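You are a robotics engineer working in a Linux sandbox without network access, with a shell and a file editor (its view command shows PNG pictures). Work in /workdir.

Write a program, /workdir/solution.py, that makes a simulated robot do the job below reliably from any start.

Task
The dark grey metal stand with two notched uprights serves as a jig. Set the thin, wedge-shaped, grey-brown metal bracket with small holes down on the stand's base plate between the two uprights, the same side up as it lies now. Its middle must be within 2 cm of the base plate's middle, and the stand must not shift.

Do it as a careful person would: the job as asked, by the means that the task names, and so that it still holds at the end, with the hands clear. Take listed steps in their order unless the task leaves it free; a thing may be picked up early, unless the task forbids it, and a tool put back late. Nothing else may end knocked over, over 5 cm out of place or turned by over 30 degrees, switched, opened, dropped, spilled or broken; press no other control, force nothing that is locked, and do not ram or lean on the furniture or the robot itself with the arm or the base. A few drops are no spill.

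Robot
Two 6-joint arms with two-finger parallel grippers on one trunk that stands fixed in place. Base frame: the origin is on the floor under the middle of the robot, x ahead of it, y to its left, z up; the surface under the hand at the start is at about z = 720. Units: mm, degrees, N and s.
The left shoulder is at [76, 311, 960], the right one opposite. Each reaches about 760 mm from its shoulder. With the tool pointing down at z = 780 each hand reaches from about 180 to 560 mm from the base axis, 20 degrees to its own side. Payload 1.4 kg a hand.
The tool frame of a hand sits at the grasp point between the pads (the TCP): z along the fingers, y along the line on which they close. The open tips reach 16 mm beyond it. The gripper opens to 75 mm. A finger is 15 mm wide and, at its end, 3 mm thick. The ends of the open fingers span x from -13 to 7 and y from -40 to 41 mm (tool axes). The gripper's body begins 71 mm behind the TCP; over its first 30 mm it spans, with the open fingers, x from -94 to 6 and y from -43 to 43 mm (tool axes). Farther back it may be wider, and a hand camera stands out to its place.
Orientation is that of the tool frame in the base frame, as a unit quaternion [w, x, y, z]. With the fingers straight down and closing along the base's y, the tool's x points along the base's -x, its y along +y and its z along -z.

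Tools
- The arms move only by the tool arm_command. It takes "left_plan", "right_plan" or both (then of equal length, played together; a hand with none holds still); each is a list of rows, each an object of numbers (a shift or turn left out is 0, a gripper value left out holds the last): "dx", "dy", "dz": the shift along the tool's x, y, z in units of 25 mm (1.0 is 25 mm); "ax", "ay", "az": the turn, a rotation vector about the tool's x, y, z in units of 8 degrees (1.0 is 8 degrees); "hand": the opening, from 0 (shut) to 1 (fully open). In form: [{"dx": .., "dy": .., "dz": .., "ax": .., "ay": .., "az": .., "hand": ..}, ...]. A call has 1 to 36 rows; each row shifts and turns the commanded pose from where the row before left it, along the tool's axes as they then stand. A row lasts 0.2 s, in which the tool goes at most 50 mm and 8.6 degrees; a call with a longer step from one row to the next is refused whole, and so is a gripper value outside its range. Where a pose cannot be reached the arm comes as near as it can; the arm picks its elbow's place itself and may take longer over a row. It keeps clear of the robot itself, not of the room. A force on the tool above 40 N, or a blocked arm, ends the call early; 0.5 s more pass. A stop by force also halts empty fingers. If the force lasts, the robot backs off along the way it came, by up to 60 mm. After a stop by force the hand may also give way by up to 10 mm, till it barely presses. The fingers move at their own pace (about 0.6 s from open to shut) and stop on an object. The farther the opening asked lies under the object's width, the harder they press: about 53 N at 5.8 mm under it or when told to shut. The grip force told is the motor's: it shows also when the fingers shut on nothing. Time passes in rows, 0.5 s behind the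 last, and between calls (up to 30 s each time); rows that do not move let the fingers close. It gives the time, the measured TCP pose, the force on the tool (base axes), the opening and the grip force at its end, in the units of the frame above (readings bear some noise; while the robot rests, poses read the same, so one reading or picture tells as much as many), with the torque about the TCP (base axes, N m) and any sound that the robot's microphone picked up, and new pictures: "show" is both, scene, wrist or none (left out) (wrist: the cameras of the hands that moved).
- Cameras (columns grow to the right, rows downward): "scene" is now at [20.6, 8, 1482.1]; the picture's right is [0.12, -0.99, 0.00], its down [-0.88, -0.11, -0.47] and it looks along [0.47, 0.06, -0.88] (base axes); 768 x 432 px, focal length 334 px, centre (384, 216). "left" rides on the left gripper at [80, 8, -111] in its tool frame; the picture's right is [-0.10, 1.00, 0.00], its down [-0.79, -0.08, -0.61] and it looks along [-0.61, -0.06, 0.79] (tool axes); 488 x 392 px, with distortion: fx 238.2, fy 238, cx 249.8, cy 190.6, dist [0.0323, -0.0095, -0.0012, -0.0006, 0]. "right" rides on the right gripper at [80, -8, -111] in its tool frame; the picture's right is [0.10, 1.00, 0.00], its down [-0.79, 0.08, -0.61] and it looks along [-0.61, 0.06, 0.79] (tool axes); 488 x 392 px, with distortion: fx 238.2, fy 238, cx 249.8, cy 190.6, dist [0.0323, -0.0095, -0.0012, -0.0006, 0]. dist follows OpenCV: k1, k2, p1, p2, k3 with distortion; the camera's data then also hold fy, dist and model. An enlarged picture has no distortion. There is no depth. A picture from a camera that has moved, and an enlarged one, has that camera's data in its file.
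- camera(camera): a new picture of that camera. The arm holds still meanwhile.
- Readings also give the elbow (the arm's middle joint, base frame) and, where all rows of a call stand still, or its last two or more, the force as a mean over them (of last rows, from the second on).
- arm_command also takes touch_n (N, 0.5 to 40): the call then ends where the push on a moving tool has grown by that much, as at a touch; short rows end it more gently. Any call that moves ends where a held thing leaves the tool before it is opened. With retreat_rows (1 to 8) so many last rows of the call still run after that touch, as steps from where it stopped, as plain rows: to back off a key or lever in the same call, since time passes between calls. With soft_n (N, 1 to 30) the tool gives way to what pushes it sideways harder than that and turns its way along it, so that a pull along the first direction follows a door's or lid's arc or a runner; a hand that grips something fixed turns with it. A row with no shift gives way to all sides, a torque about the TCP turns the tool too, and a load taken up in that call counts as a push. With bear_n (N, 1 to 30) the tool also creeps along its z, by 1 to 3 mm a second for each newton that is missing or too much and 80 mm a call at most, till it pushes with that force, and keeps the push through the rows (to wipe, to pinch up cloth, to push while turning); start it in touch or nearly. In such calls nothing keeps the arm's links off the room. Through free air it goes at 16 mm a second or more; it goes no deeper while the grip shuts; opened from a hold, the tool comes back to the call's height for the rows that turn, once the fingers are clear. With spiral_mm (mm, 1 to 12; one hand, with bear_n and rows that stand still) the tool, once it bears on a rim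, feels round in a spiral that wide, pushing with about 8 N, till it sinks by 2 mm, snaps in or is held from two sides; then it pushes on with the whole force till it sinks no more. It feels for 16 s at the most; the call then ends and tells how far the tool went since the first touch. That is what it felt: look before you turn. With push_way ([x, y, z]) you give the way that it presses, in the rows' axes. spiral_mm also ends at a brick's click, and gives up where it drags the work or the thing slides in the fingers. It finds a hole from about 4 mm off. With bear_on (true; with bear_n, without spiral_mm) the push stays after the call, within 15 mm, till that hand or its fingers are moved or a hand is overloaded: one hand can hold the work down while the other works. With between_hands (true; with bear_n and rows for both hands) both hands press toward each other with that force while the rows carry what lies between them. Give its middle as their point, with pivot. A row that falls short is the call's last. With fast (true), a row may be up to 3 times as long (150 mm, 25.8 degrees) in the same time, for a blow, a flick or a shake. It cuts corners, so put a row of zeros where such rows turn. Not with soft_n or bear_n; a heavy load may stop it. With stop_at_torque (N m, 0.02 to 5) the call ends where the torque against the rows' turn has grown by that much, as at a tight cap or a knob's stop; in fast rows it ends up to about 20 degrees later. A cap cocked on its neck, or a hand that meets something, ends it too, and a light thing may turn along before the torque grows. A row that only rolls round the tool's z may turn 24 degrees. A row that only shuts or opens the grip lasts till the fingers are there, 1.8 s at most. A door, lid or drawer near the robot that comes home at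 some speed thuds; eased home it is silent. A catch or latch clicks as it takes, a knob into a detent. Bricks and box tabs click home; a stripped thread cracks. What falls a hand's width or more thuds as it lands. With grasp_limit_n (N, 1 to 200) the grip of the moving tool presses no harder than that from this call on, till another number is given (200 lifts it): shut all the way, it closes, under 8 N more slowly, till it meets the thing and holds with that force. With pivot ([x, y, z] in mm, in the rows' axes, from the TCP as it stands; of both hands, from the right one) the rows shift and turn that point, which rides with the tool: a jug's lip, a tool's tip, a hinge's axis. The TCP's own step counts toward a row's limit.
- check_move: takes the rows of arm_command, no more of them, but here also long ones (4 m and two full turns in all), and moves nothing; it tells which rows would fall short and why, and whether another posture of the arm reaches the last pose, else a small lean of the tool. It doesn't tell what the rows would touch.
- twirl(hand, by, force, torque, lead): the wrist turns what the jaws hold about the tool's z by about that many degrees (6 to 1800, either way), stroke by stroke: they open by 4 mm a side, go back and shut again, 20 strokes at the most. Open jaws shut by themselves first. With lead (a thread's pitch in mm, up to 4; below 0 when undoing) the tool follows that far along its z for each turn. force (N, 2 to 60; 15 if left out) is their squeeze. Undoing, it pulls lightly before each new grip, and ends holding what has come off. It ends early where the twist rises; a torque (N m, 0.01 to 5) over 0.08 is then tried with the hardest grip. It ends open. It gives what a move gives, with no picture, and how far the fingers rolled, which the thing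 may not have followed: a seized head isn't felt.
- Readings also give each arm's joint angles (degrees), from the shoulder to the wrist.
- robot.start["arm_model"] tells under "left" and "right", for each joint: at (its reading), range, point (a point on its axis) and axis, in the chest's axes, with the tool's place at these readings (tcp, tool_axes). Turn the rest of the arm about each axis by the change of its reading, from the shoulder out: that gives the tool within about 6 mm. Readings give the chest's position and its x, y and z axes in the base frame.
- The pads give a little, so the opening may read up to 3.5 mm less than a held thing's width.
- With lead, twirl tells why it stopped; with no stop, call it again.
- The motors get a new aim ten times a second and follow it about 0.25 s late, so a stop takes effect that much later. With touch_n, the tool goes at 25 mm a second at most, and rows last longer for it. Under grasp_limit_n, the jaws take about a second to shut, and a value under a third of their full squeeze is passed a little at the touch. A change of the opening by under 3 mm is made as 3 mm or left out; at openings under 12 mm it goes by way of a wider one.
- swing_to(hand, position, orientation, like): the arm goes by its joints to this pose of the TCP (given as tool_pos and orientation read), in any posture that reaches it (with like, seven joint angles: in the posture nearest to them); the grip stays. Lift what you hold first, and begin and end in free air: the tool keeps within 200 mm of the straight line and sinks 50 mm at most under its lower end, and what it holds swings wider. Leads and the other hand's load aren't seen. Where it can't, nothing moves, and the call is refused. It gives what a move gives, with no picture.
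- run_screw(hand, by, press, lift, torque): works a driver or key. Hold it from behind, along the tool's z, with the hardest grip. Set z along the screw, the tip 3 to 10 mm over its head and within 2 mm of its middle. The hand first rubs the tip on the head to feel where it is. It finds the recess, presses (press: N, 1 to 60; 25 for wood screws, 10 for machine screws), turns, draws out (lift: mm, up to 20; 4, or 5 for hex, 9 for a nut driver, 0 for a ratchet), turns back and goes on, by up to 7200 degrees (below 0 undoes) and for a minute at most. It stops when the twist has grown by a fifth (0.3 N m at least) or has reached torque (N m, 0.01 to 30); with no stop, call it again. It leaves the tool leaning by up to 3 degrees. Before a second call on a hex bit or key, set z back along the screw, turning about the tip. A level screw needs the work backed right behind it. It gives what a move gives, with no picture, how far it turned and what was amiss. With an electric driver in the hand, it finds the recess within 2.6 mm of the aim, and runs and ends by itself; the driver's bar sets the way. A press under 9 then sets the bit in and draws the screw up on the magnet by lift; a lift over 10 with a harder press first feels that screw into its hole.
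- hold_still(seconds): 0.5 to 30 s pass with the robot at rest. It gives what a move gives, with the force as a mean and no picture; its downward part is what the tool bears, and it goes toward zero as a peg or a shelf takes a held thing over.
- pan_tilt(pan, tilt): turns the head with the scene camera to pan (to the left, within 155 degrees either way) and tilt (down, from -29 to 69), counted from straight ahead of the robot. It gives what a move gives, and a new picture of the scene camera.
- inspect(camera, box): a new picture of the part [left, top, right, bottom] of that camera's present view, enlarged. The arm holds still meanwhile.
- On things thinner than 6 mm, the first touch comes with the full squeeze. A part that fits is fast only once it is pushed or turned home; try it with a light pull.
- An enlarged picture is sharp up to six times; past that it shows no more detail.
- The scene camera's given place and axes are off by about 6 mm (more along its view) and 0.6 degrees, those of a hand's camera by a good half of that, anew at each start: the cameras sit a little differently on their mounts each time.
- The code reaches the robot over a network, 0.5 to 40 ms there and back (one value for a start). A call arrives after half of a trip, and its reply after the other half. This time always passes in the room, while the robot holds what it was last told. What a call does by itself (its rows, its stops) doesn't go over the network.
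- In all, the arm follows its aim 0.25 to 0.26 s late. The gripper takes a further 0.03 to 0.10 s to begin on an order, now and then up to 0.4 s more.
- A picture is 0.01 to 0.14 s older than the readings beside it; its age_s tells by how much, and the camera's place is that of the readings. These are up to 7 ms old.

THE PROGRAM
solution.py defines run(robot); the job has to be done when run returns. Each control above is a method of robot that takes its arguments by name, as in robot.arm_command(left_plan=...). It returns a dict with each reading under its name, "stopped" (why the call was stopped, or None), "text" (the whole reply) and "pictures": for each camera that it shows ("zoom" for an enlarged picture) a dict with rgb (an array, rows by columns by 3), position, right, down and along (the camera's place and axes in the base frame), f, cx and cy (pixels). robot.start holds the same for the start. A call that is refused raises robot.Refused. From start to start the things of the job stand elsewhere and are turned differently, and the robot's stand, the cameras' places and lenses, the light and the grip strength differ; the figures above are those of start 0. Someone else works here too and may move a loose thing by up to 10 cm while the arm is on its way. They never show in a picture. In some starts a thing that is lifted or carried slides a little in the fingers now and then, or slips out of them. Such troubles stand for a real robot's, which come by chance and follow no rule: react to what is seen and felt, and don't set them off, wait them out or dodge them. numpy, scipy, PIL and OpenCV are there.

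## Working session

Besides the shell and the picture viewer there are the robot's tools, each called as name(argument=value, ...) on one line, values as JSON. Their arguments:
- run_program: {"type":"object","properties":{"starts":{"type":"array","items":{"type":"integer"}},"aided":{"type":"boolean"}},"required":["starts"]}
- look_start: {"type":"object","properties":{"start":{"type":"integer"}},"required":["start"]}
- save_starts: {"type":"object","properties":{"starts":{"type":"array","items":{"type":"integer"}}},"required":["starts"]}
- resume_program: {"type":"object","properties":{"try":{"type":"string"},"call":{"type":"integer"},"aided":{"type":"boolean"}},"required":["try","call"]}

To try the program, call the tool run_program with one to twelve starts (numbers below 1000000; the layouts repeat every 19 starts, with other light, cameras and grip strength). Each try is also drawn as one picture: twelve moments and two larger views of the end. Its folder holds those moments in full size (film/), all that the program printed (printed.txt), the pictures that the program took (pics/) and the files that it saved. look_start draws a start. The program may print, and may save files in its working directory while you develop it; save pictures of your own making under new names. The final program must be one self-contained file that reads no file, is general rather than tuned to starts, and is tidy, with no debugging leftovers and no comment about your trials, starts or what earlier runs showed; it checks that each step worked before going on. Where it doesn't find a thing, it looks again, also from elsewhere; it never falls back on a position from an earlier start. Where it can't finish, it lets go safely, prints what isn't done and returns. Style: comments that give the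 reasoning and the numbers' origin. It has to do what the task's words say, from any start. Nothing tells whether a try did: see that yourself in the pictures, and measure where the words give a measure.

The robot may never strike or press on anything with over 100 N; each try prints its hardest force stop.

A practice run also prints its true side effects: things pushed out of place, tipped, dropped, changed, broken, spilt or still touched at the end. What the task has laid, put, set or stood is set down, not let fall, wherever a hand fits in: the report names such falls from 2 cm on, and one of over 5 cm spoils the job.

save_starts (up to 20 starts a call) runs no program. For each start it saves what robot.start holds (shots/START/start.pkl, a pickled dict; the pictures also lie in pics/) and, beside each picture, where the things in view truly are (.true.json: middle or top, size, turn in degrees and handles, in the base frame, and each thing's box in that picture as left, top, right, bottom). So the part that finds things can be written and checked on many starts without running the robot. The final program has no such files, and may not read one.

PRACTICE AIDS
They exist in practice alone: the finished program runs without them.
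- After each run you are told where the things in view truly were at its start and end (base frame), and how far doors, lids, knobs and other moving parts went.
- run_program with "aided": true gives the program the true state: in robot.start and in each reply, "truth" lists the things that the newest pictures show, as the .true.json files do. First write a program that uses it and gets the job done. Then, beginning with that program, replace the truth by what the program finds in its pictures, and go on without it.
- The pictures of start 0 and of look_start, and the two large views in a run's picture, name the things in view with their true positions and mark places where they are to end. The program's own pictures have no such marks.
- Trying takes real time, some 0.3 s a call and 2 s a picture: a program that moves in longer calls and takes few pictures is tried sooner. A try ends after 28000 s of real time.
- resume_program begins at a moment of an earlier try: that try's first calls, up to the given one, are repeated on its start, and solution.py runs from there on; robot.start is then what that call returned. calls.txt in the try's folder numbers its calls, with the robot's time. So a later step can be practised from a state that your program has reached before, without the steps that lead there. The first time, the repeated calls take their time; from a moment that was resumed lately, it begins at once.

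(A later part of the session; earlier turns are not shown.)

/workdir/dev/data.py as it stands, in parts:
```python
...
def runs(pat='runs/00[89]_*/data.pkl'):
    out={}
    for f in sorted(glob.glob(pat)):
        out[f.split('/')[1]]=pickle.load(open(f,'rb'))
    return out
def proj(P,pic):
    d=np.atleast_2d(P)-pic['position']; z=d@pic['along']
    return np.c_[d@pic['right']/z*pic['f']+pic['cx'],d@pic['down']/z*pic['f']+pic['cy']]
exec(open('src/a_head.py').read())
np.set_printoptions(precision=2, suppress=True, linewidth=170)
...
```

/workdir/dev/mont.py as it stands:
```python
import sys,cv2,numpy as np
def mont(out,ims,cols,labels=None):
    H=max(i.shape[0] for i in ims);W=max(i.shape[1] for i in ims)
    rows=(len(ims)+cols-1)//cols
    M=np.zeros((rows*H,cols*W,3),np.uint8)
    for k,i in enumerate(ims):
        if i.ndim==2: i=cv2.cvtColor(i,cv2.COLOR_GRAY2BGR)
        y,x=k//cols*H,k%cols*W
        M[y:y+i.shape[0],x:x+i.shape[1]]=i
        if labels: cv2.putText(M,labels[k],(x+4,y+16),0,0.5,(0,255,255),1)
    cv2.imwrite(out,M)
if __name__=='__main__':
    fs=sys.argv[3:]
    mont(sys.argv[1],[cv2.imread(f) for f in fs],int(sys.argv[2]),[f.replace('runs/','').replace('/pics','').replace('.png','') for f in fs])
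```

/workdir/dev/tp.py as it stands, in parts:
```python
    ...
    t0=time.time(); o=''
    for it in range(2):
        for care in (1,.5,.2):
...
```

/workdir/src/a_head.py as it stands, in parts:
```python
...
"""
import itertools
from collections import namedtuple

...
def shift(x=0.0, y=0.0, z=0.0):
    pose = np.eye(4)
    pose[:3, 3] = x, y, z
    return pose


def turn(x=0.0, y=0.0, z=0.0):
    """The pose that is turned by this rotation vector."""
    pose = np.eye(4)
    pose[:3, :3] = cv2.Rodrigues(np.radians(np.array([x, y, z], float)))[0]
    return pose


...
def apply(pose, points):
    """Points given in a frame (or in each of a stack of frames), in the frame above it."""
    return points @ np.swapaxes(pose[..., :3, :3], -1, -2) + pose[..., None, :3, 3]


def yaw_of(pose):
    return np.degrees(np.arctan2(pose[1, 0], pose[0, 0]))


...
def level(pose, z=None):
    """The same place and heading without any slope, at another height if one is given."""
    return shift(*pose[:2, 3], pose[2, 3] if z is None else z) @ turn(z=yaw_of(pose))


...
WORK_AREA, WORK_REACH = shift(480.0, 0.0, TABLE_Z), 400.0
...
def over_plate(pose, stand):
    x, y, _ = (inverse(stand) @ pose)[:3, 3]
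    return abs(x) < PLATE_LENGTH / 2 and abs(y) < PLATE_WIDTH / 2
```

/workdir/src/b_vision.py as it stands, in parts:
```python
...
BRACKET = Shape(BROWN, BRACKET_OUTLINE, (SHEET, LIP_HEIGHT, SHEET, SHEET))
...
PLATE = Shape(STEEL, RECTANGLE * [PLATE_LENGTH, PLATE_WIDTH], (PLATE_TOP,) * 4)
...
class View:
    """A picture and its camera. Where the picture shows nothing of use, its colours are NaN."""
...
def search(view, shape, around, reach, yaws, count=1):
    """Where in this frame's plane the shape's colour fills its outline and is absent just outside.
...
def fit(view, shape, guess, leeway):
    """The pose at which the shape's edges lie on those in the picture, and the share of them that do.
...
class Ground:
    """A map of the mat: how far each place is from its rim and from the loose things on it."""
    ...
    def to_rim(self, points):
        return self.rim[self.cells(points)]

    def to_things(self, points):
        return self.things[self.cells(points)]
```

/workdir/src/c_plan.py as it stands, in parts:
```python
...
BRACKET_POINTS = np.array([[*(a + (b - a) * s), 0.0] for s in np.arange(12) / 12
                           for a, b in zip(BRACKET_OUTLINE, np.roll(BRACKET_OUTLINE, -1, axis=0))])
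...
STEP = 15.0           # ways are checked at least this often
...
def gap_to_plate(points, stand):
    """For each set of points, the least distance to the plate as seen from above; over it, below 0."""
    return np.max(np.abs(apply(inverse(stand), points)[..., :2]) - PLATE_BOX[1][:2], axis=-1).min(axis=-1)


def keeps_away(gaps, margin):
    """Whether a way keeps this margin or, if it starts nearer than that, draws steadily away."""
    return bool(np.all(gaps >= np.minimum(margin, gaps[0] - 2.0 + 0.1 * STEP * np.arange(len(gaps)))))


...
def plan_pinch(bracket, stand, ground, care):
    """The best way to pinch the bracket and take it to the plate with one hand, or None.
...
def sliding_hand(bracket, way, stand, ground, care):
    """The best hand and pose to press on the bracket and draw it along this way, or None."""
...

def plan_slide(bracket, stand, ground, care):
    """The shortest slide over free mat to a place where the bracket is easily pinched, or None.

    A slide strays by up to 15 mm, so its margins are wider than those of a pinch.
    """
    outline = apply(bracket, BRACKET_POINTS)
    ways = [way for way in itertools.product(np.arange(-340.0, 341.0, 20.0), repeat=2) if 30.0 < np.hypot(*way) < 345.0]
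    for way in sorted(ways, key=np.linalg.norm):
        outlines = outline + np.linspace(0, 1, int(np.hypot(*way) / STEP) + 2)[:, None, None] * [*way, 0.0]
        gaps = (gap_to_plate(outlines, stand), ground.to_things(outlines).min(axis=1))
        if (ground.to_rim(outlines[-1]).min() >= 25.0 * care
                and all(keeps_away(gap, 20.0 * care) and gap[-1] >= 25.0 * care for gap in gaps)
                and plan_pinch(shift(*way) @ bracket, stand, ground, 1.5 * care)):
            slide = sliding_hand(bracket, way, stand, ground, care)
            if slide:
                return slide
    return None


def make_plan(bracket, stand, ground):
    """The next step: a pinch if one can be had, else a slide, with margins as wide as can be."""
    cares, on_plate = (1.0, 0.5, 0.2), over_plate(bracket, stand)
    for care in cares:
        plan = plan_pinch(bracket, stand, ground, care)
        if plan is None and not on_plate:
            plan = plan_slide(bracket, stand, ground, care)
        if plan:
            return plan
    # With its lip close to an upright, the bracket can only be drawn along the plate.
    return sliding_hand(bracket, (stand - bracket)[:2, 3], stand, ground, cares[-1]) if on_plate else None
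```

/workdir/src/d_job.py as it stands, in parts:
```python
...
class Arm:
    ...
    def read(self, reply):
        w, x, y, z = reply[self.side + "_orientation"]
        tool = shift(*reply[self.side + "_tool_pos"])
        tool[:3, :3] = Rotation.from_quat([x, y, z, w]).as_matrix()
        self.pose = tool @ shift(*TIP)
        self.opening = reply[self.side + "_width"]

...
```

View /workdir/v/o.png

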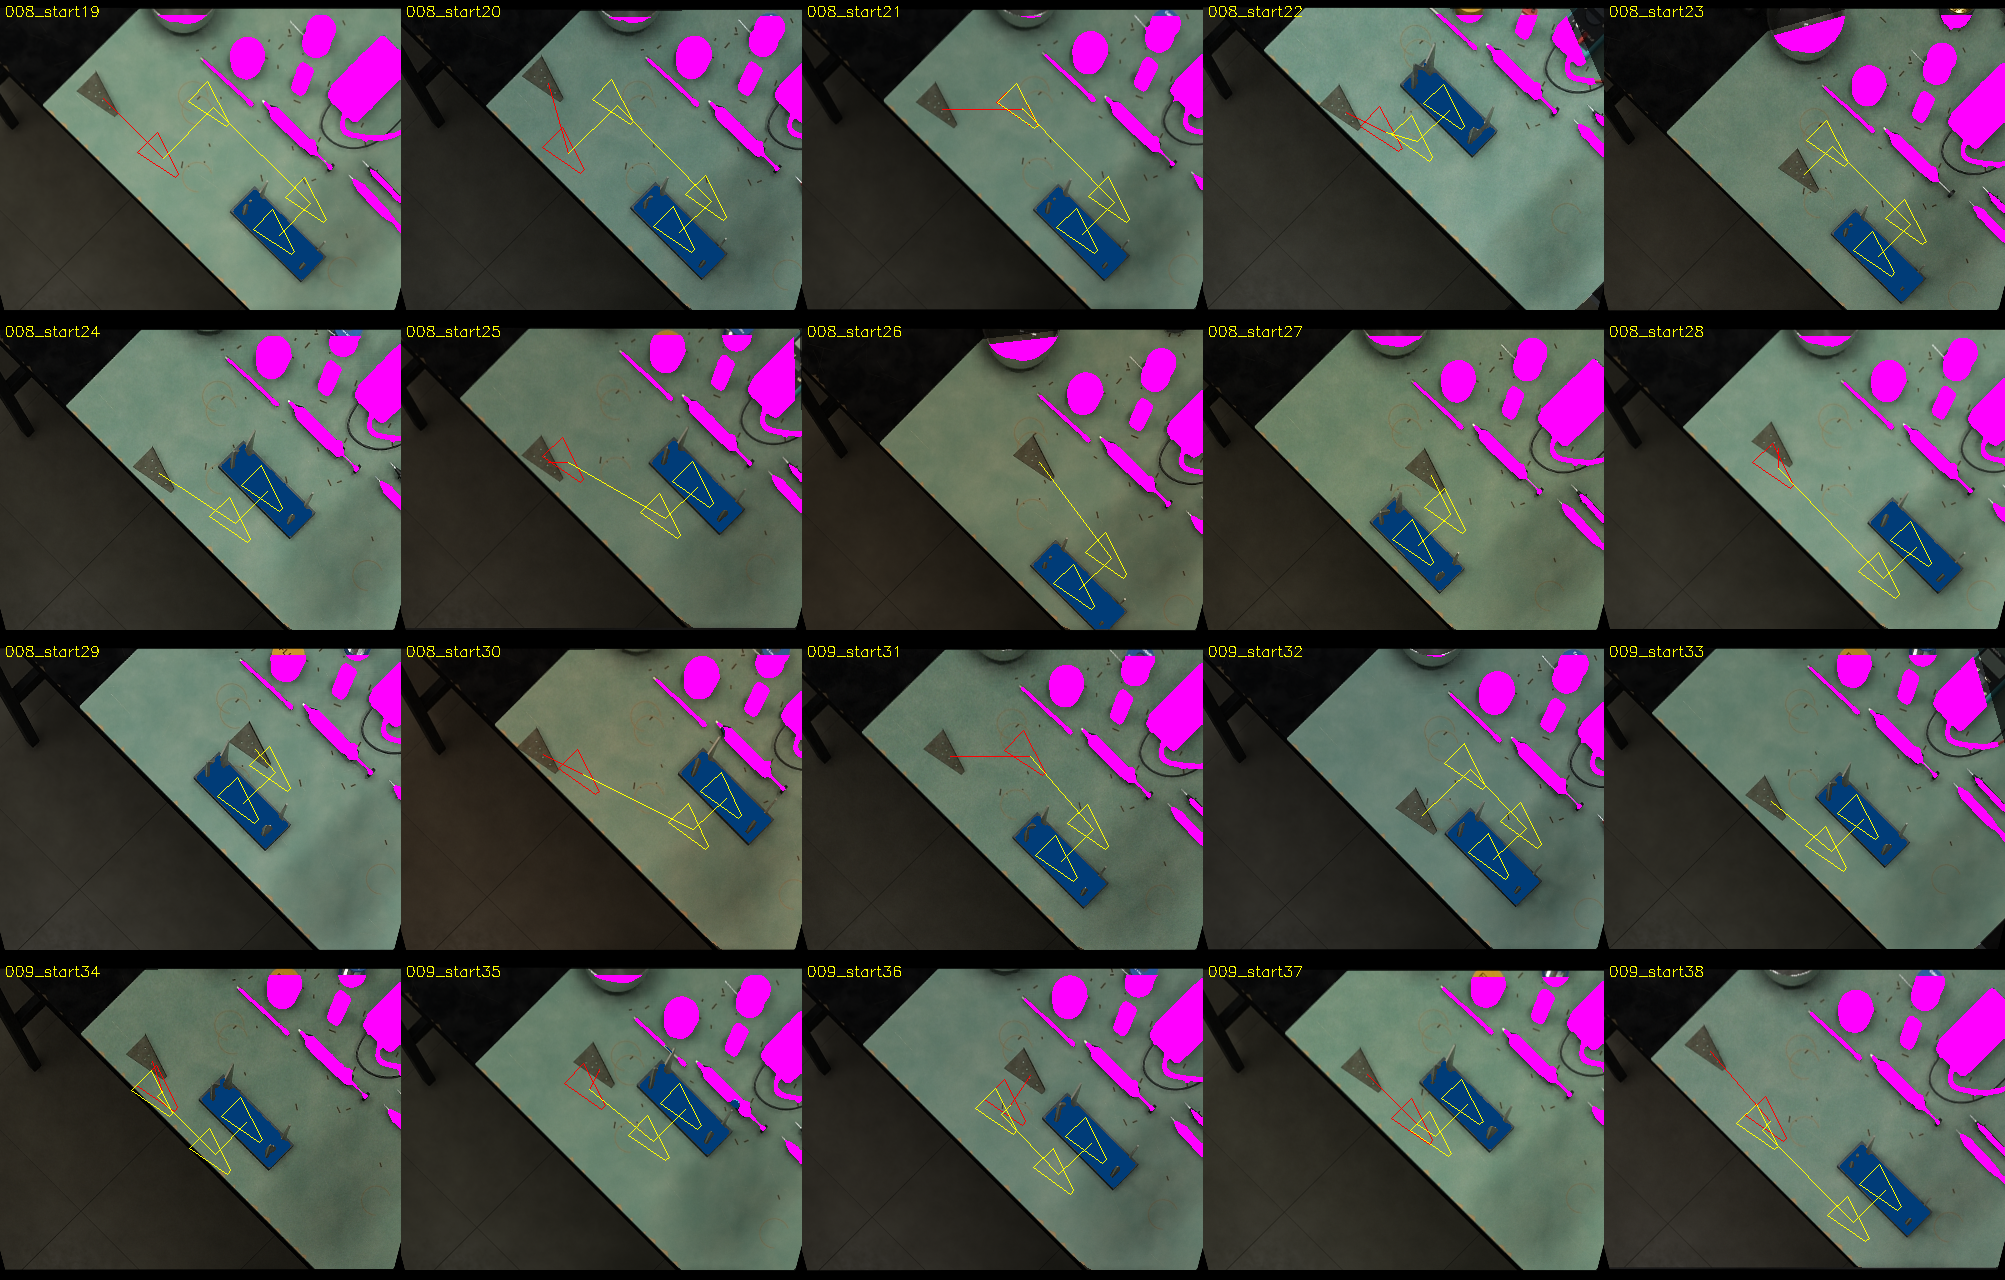

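```bash
cd /workdir; cat > dev/tp2.py <<'E'
import sys,time; sys.path.insert(0,'dev')
from data import *
exec(open('src/c_plan.py').read())
R=runs()
ims=[];lab=[]
FLAT=(15,15,.1,.1,.1,8)
def P(p): return (int((p[1])+400),int((p[0]-480)+400))
for k in ['009_start34','009_start36','008_start22','009_start35','008_start30','008_start26']:
    D=R[k]
    v=View(D[1]['pic'])
    s,_=fit(v,PLATE,search(v,PLATE,WORK_AREA,350,np.arange(0,180,6))[0][1],FLAT)
    b,_=fit(v,BRACKET,search(v,BRACKET,WORK_AREA,350,np.arange(0,360,10))[0][1],FLAT)
    s,b=level(s,720),level(b,720)
    g=Ground(v,s,b)
    pic=D[1]['pic']; line=np.arange(-400,401)*1.
    X,Y=np.meshgrid(line+480,line,indexing='ij')
    uv=proj(np.c_[X.ravel(),Y.ravel(),np.full(X.size,720)],pic).reshape(*X.shape,2).astype(np.float32)
    t=cv2.remap(pic['rgb'],uv[...,0],uv[...,1],cv2.INTER_LINEAR)[:,:,::-1].copy()
    for x in range(250,750,20):
        for y in range(-300,300,20):
            bb=shift(x,y,720)@turn(z=yaw_of(b))
            if g.to_rim(bb[:3,3])<10 or g.to_things(apply(bb,BRACKET_POINTS)).min()<2: continue
            if gap_to_plate(apply(bb,BRACKET_POINTS),s)<0 and not over_plate(bb,s): continue
            for care,c in ((1.5,(0,255,0)),(1,(0,255,255)),(.5,(0,128,255)),(.2,(0,0,255))):
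                p=plan_pinch(bb,s,g,care)
                if p: cv2.circle(t,P((x,y)),5 if p.side=='right' else 2,c,-1); break
    ims.append(t[::-1,::-1][100:650,100:720].copy());lab.append(k)
mont('v/o.png',ims,3,lab)
E
python dev/tp2.py
```

```text
(no output)
```

View /workdir/v/o.png

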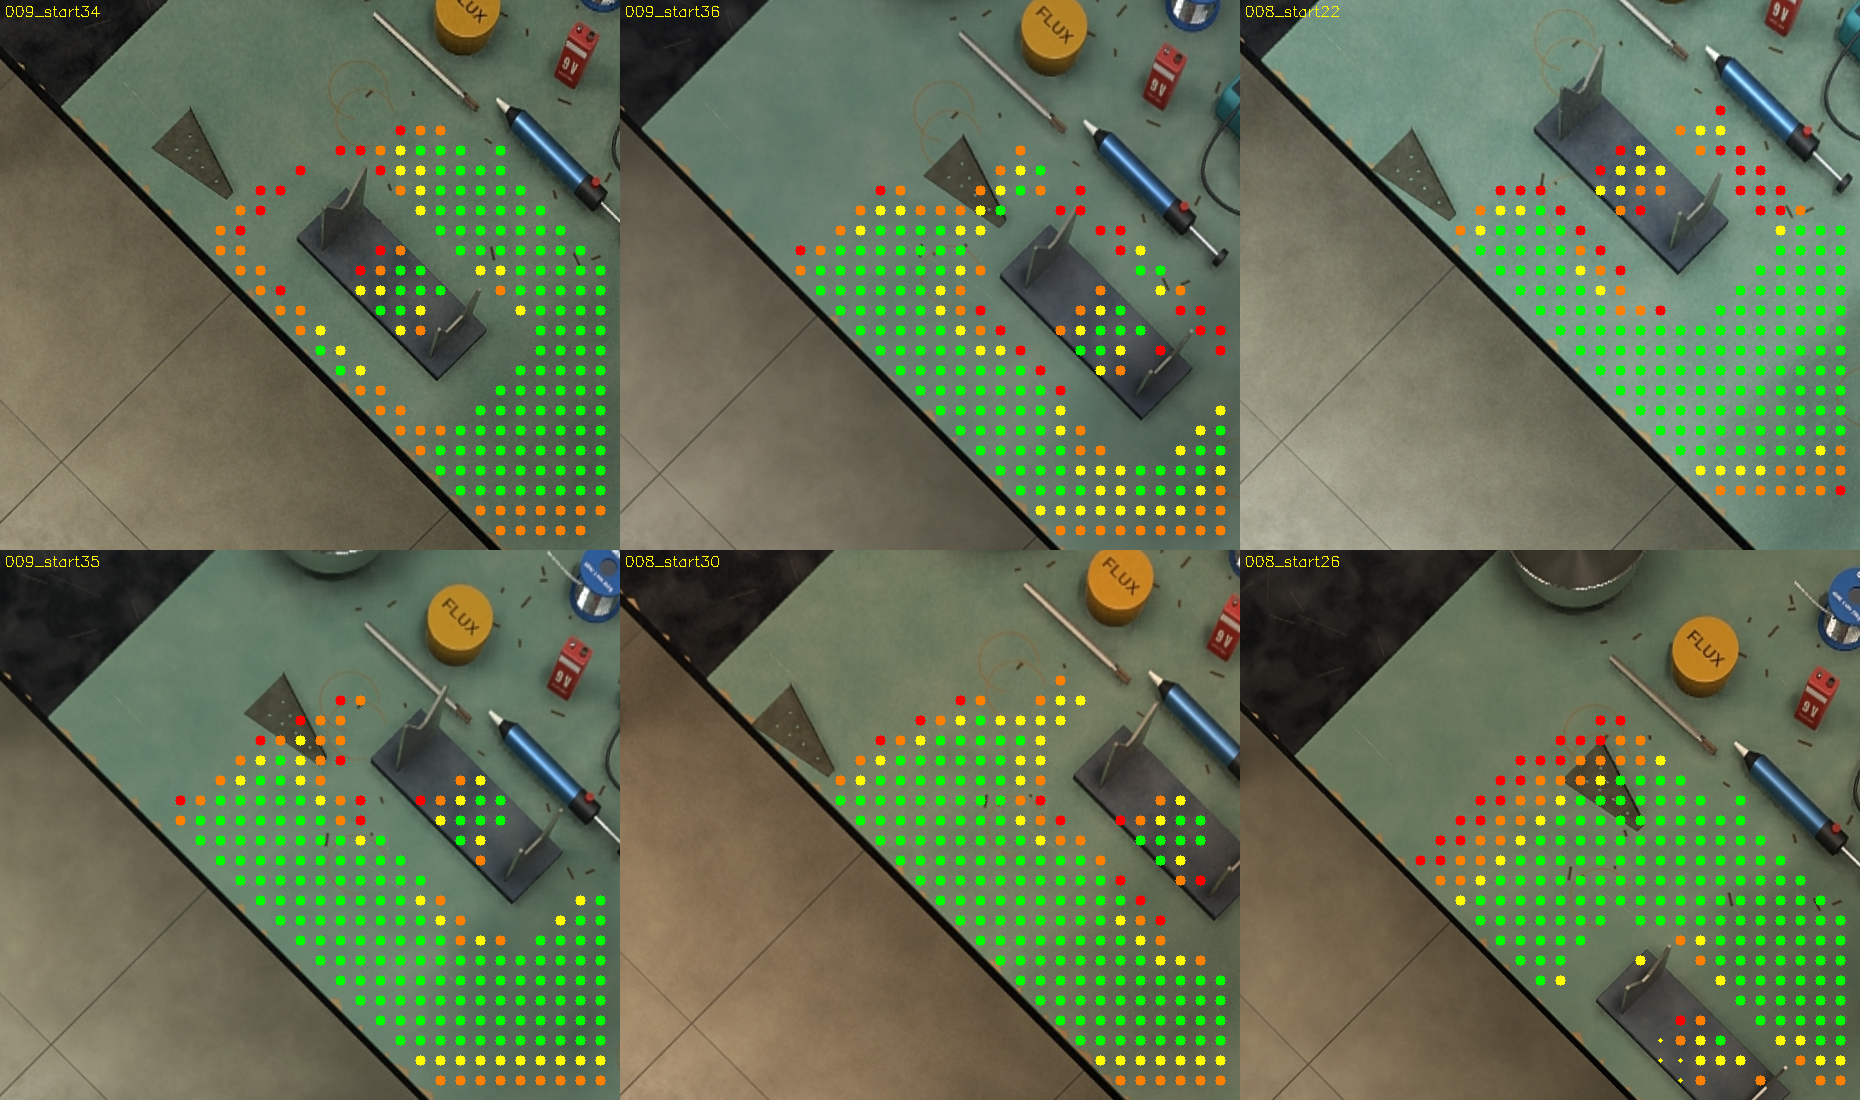

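```bash
cd /workdir; python - <<'E'
s=open('src/c_plan.py').read()
a=s.index('def plan_slide('); b=s.index('def make_plan(')
s=s[:a]+'''def plan_slide(bracket, stand, ground, care):
    """The shortest slide over free mat to a place where the bracket is easily pinched, or None.

    Where the way leads round a corner, this is its first leg. A slide strays by up to 15 mm, so
    what comes after it is planned with wider margins.
    """
    def is_free(start, end, margin):
        count = int(math.dist(start, end) / STEP) + 2
        outlines = apply(bracket, BRACKET_POINTS) + np.linspace([*start, 0.0], [*end, 0.0], count)[:, None]
        return all(keeps_away(gaps, margin) and gaps[-1] >= margin
                   for gaps in (gap_to_plate(outlines, stand), ground.to_things(outlines).min(axis=1)))

    @functools.lru_cache(maxsize=None)
    def is_goal(place):
        return plan_pinch(shift(*place) @ bracket, stand, ground, 1.5 * care) is not None

    @functools.lru_cache(maxsize=None)
    def slide_to(place):
        return is_free((0, 0), place, 20.0 * care) and sliding_hand(bracket, place, stand, ground, care)

    def length(corner, goal):
        return math.hypot(*corner) + (0.0 if corner == goal else 150.0 + math.dist(corner, goal))

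    # With its middle 35 mm inside the rim, a bracket that has strayed still lies safely on the table.
    places = [place for place in itertools.product(range(-340, 341, 20), repeat=2)
              if math.hypot(*place) > 30.0 and ground.to_rim(bracket[:2, 3] + place) >= 35.0 + 15.0 * care
              and is_free(place, place, 25.0 * care)]
    for corner, goal in sorted(itertools.product(places, repeat=2), key=lambda legs: length(*legs)):
        if is_goal(goal) and (corner == goal or is_free(corner, goal, 30.0 * care)) and slide_to(corner):
            return slide_to(corner)
    return None


'''+s[b:]
open('src/c_plan.py','w').write(s)
s=open('src/a_head.py').read()
s=s.replace('import itertools\n','import functools\nimport itertools\nimport math\n')
open('src/a_head.py','w').write(s)
E
sed -i 's/for it in range(2)/for it in range(4)/' dev/tp.py; python dev/tp.py
```

```text
008_start19  Slide care 1 ('left', 35, -55)[-120 -120] Pinch care 1 ('right', 35, -18) 0.6 0.0
008_start20  Slide care 1 ('left', 35, -152)[-140  -40] Pinch care 1 ('right', 35, -18) 0.3 0.0
008_start21  Slide care 1 ('left', 35, 28)[   0 -160] Pinch care 1 ('right', 35, -18) 0.4 0.0
008_start22  Slide care 1 ('left', 25, -64)[-40 -80] Pinch care 1 ('right', 35, -18) 0.1 0.0
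008_start23  Pinch care 1 ('right', 20, -18) 0.0 0.0
008_start24  Pinch care 1 ('right', 35, -18) 0.0 0.0
008_start25  Slide care 1 ('left', 25, -66)[  0 -40] Pinch care 1 ('right', 35, -18) 0.1 0.0
008_start26  Pinch care 1 ('right', 20, -18) 0.0 0.0
008_start27  Pinch care 1 ('right', 20, -18) 0.0 0.0
008_start28  Slide care 1 ('left', 25, -70)[-40   0] Pinch care 1 ('right', 30, -18) 0.1 0.0
008_start29  Pinch care 1 ('right', 30, -18) 0.0 0.0
008_start30  Slide care 1 ('left', 25, -63)[-40 -80] Pinch care 1 ('right', 35, -18) 0.1 0.0
009_start31  Slide care 1 ('left', 25, -64)[-120  -60] Pinch care 1 ('right', 30, -18) 0.4 0.0
009_start32  Pinch care 1 ('right', 20, -18) 0.0 0.0
009_start33  Pinch care 1 ('right', 30, -18) 0.0 0.0
009_start34  Slide care 1 ('right', 45, 81)[  60 -120] Slide care 1 ('right', 45, 70)[  0 -40] Slide care 1 ('right', 35, -113)[-60 -60] Pinch care 1 ('right', 35, -18) 2.4 0.0
009_start35  Slide care 1 ('left', 35, -72)[-40  20] Pinch care 1 ('right', 35, -18) 0.1 0.0
009_start36  Slide care 1 ('right', 35, -55)[-60  40] Pinch care 1 ('right', 25, -18) 0.2 0.0
009_start37  Slide care 1 ('left', 35, -67)[-100 -100] Pinch care 1 ('right', 30, -18) 0.1 0.0
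009_start38  Slide care 1 ('left', 35, -55)[-140 -120] Pinch care 1 ('right', 30, -18) 0.6 0.0
```

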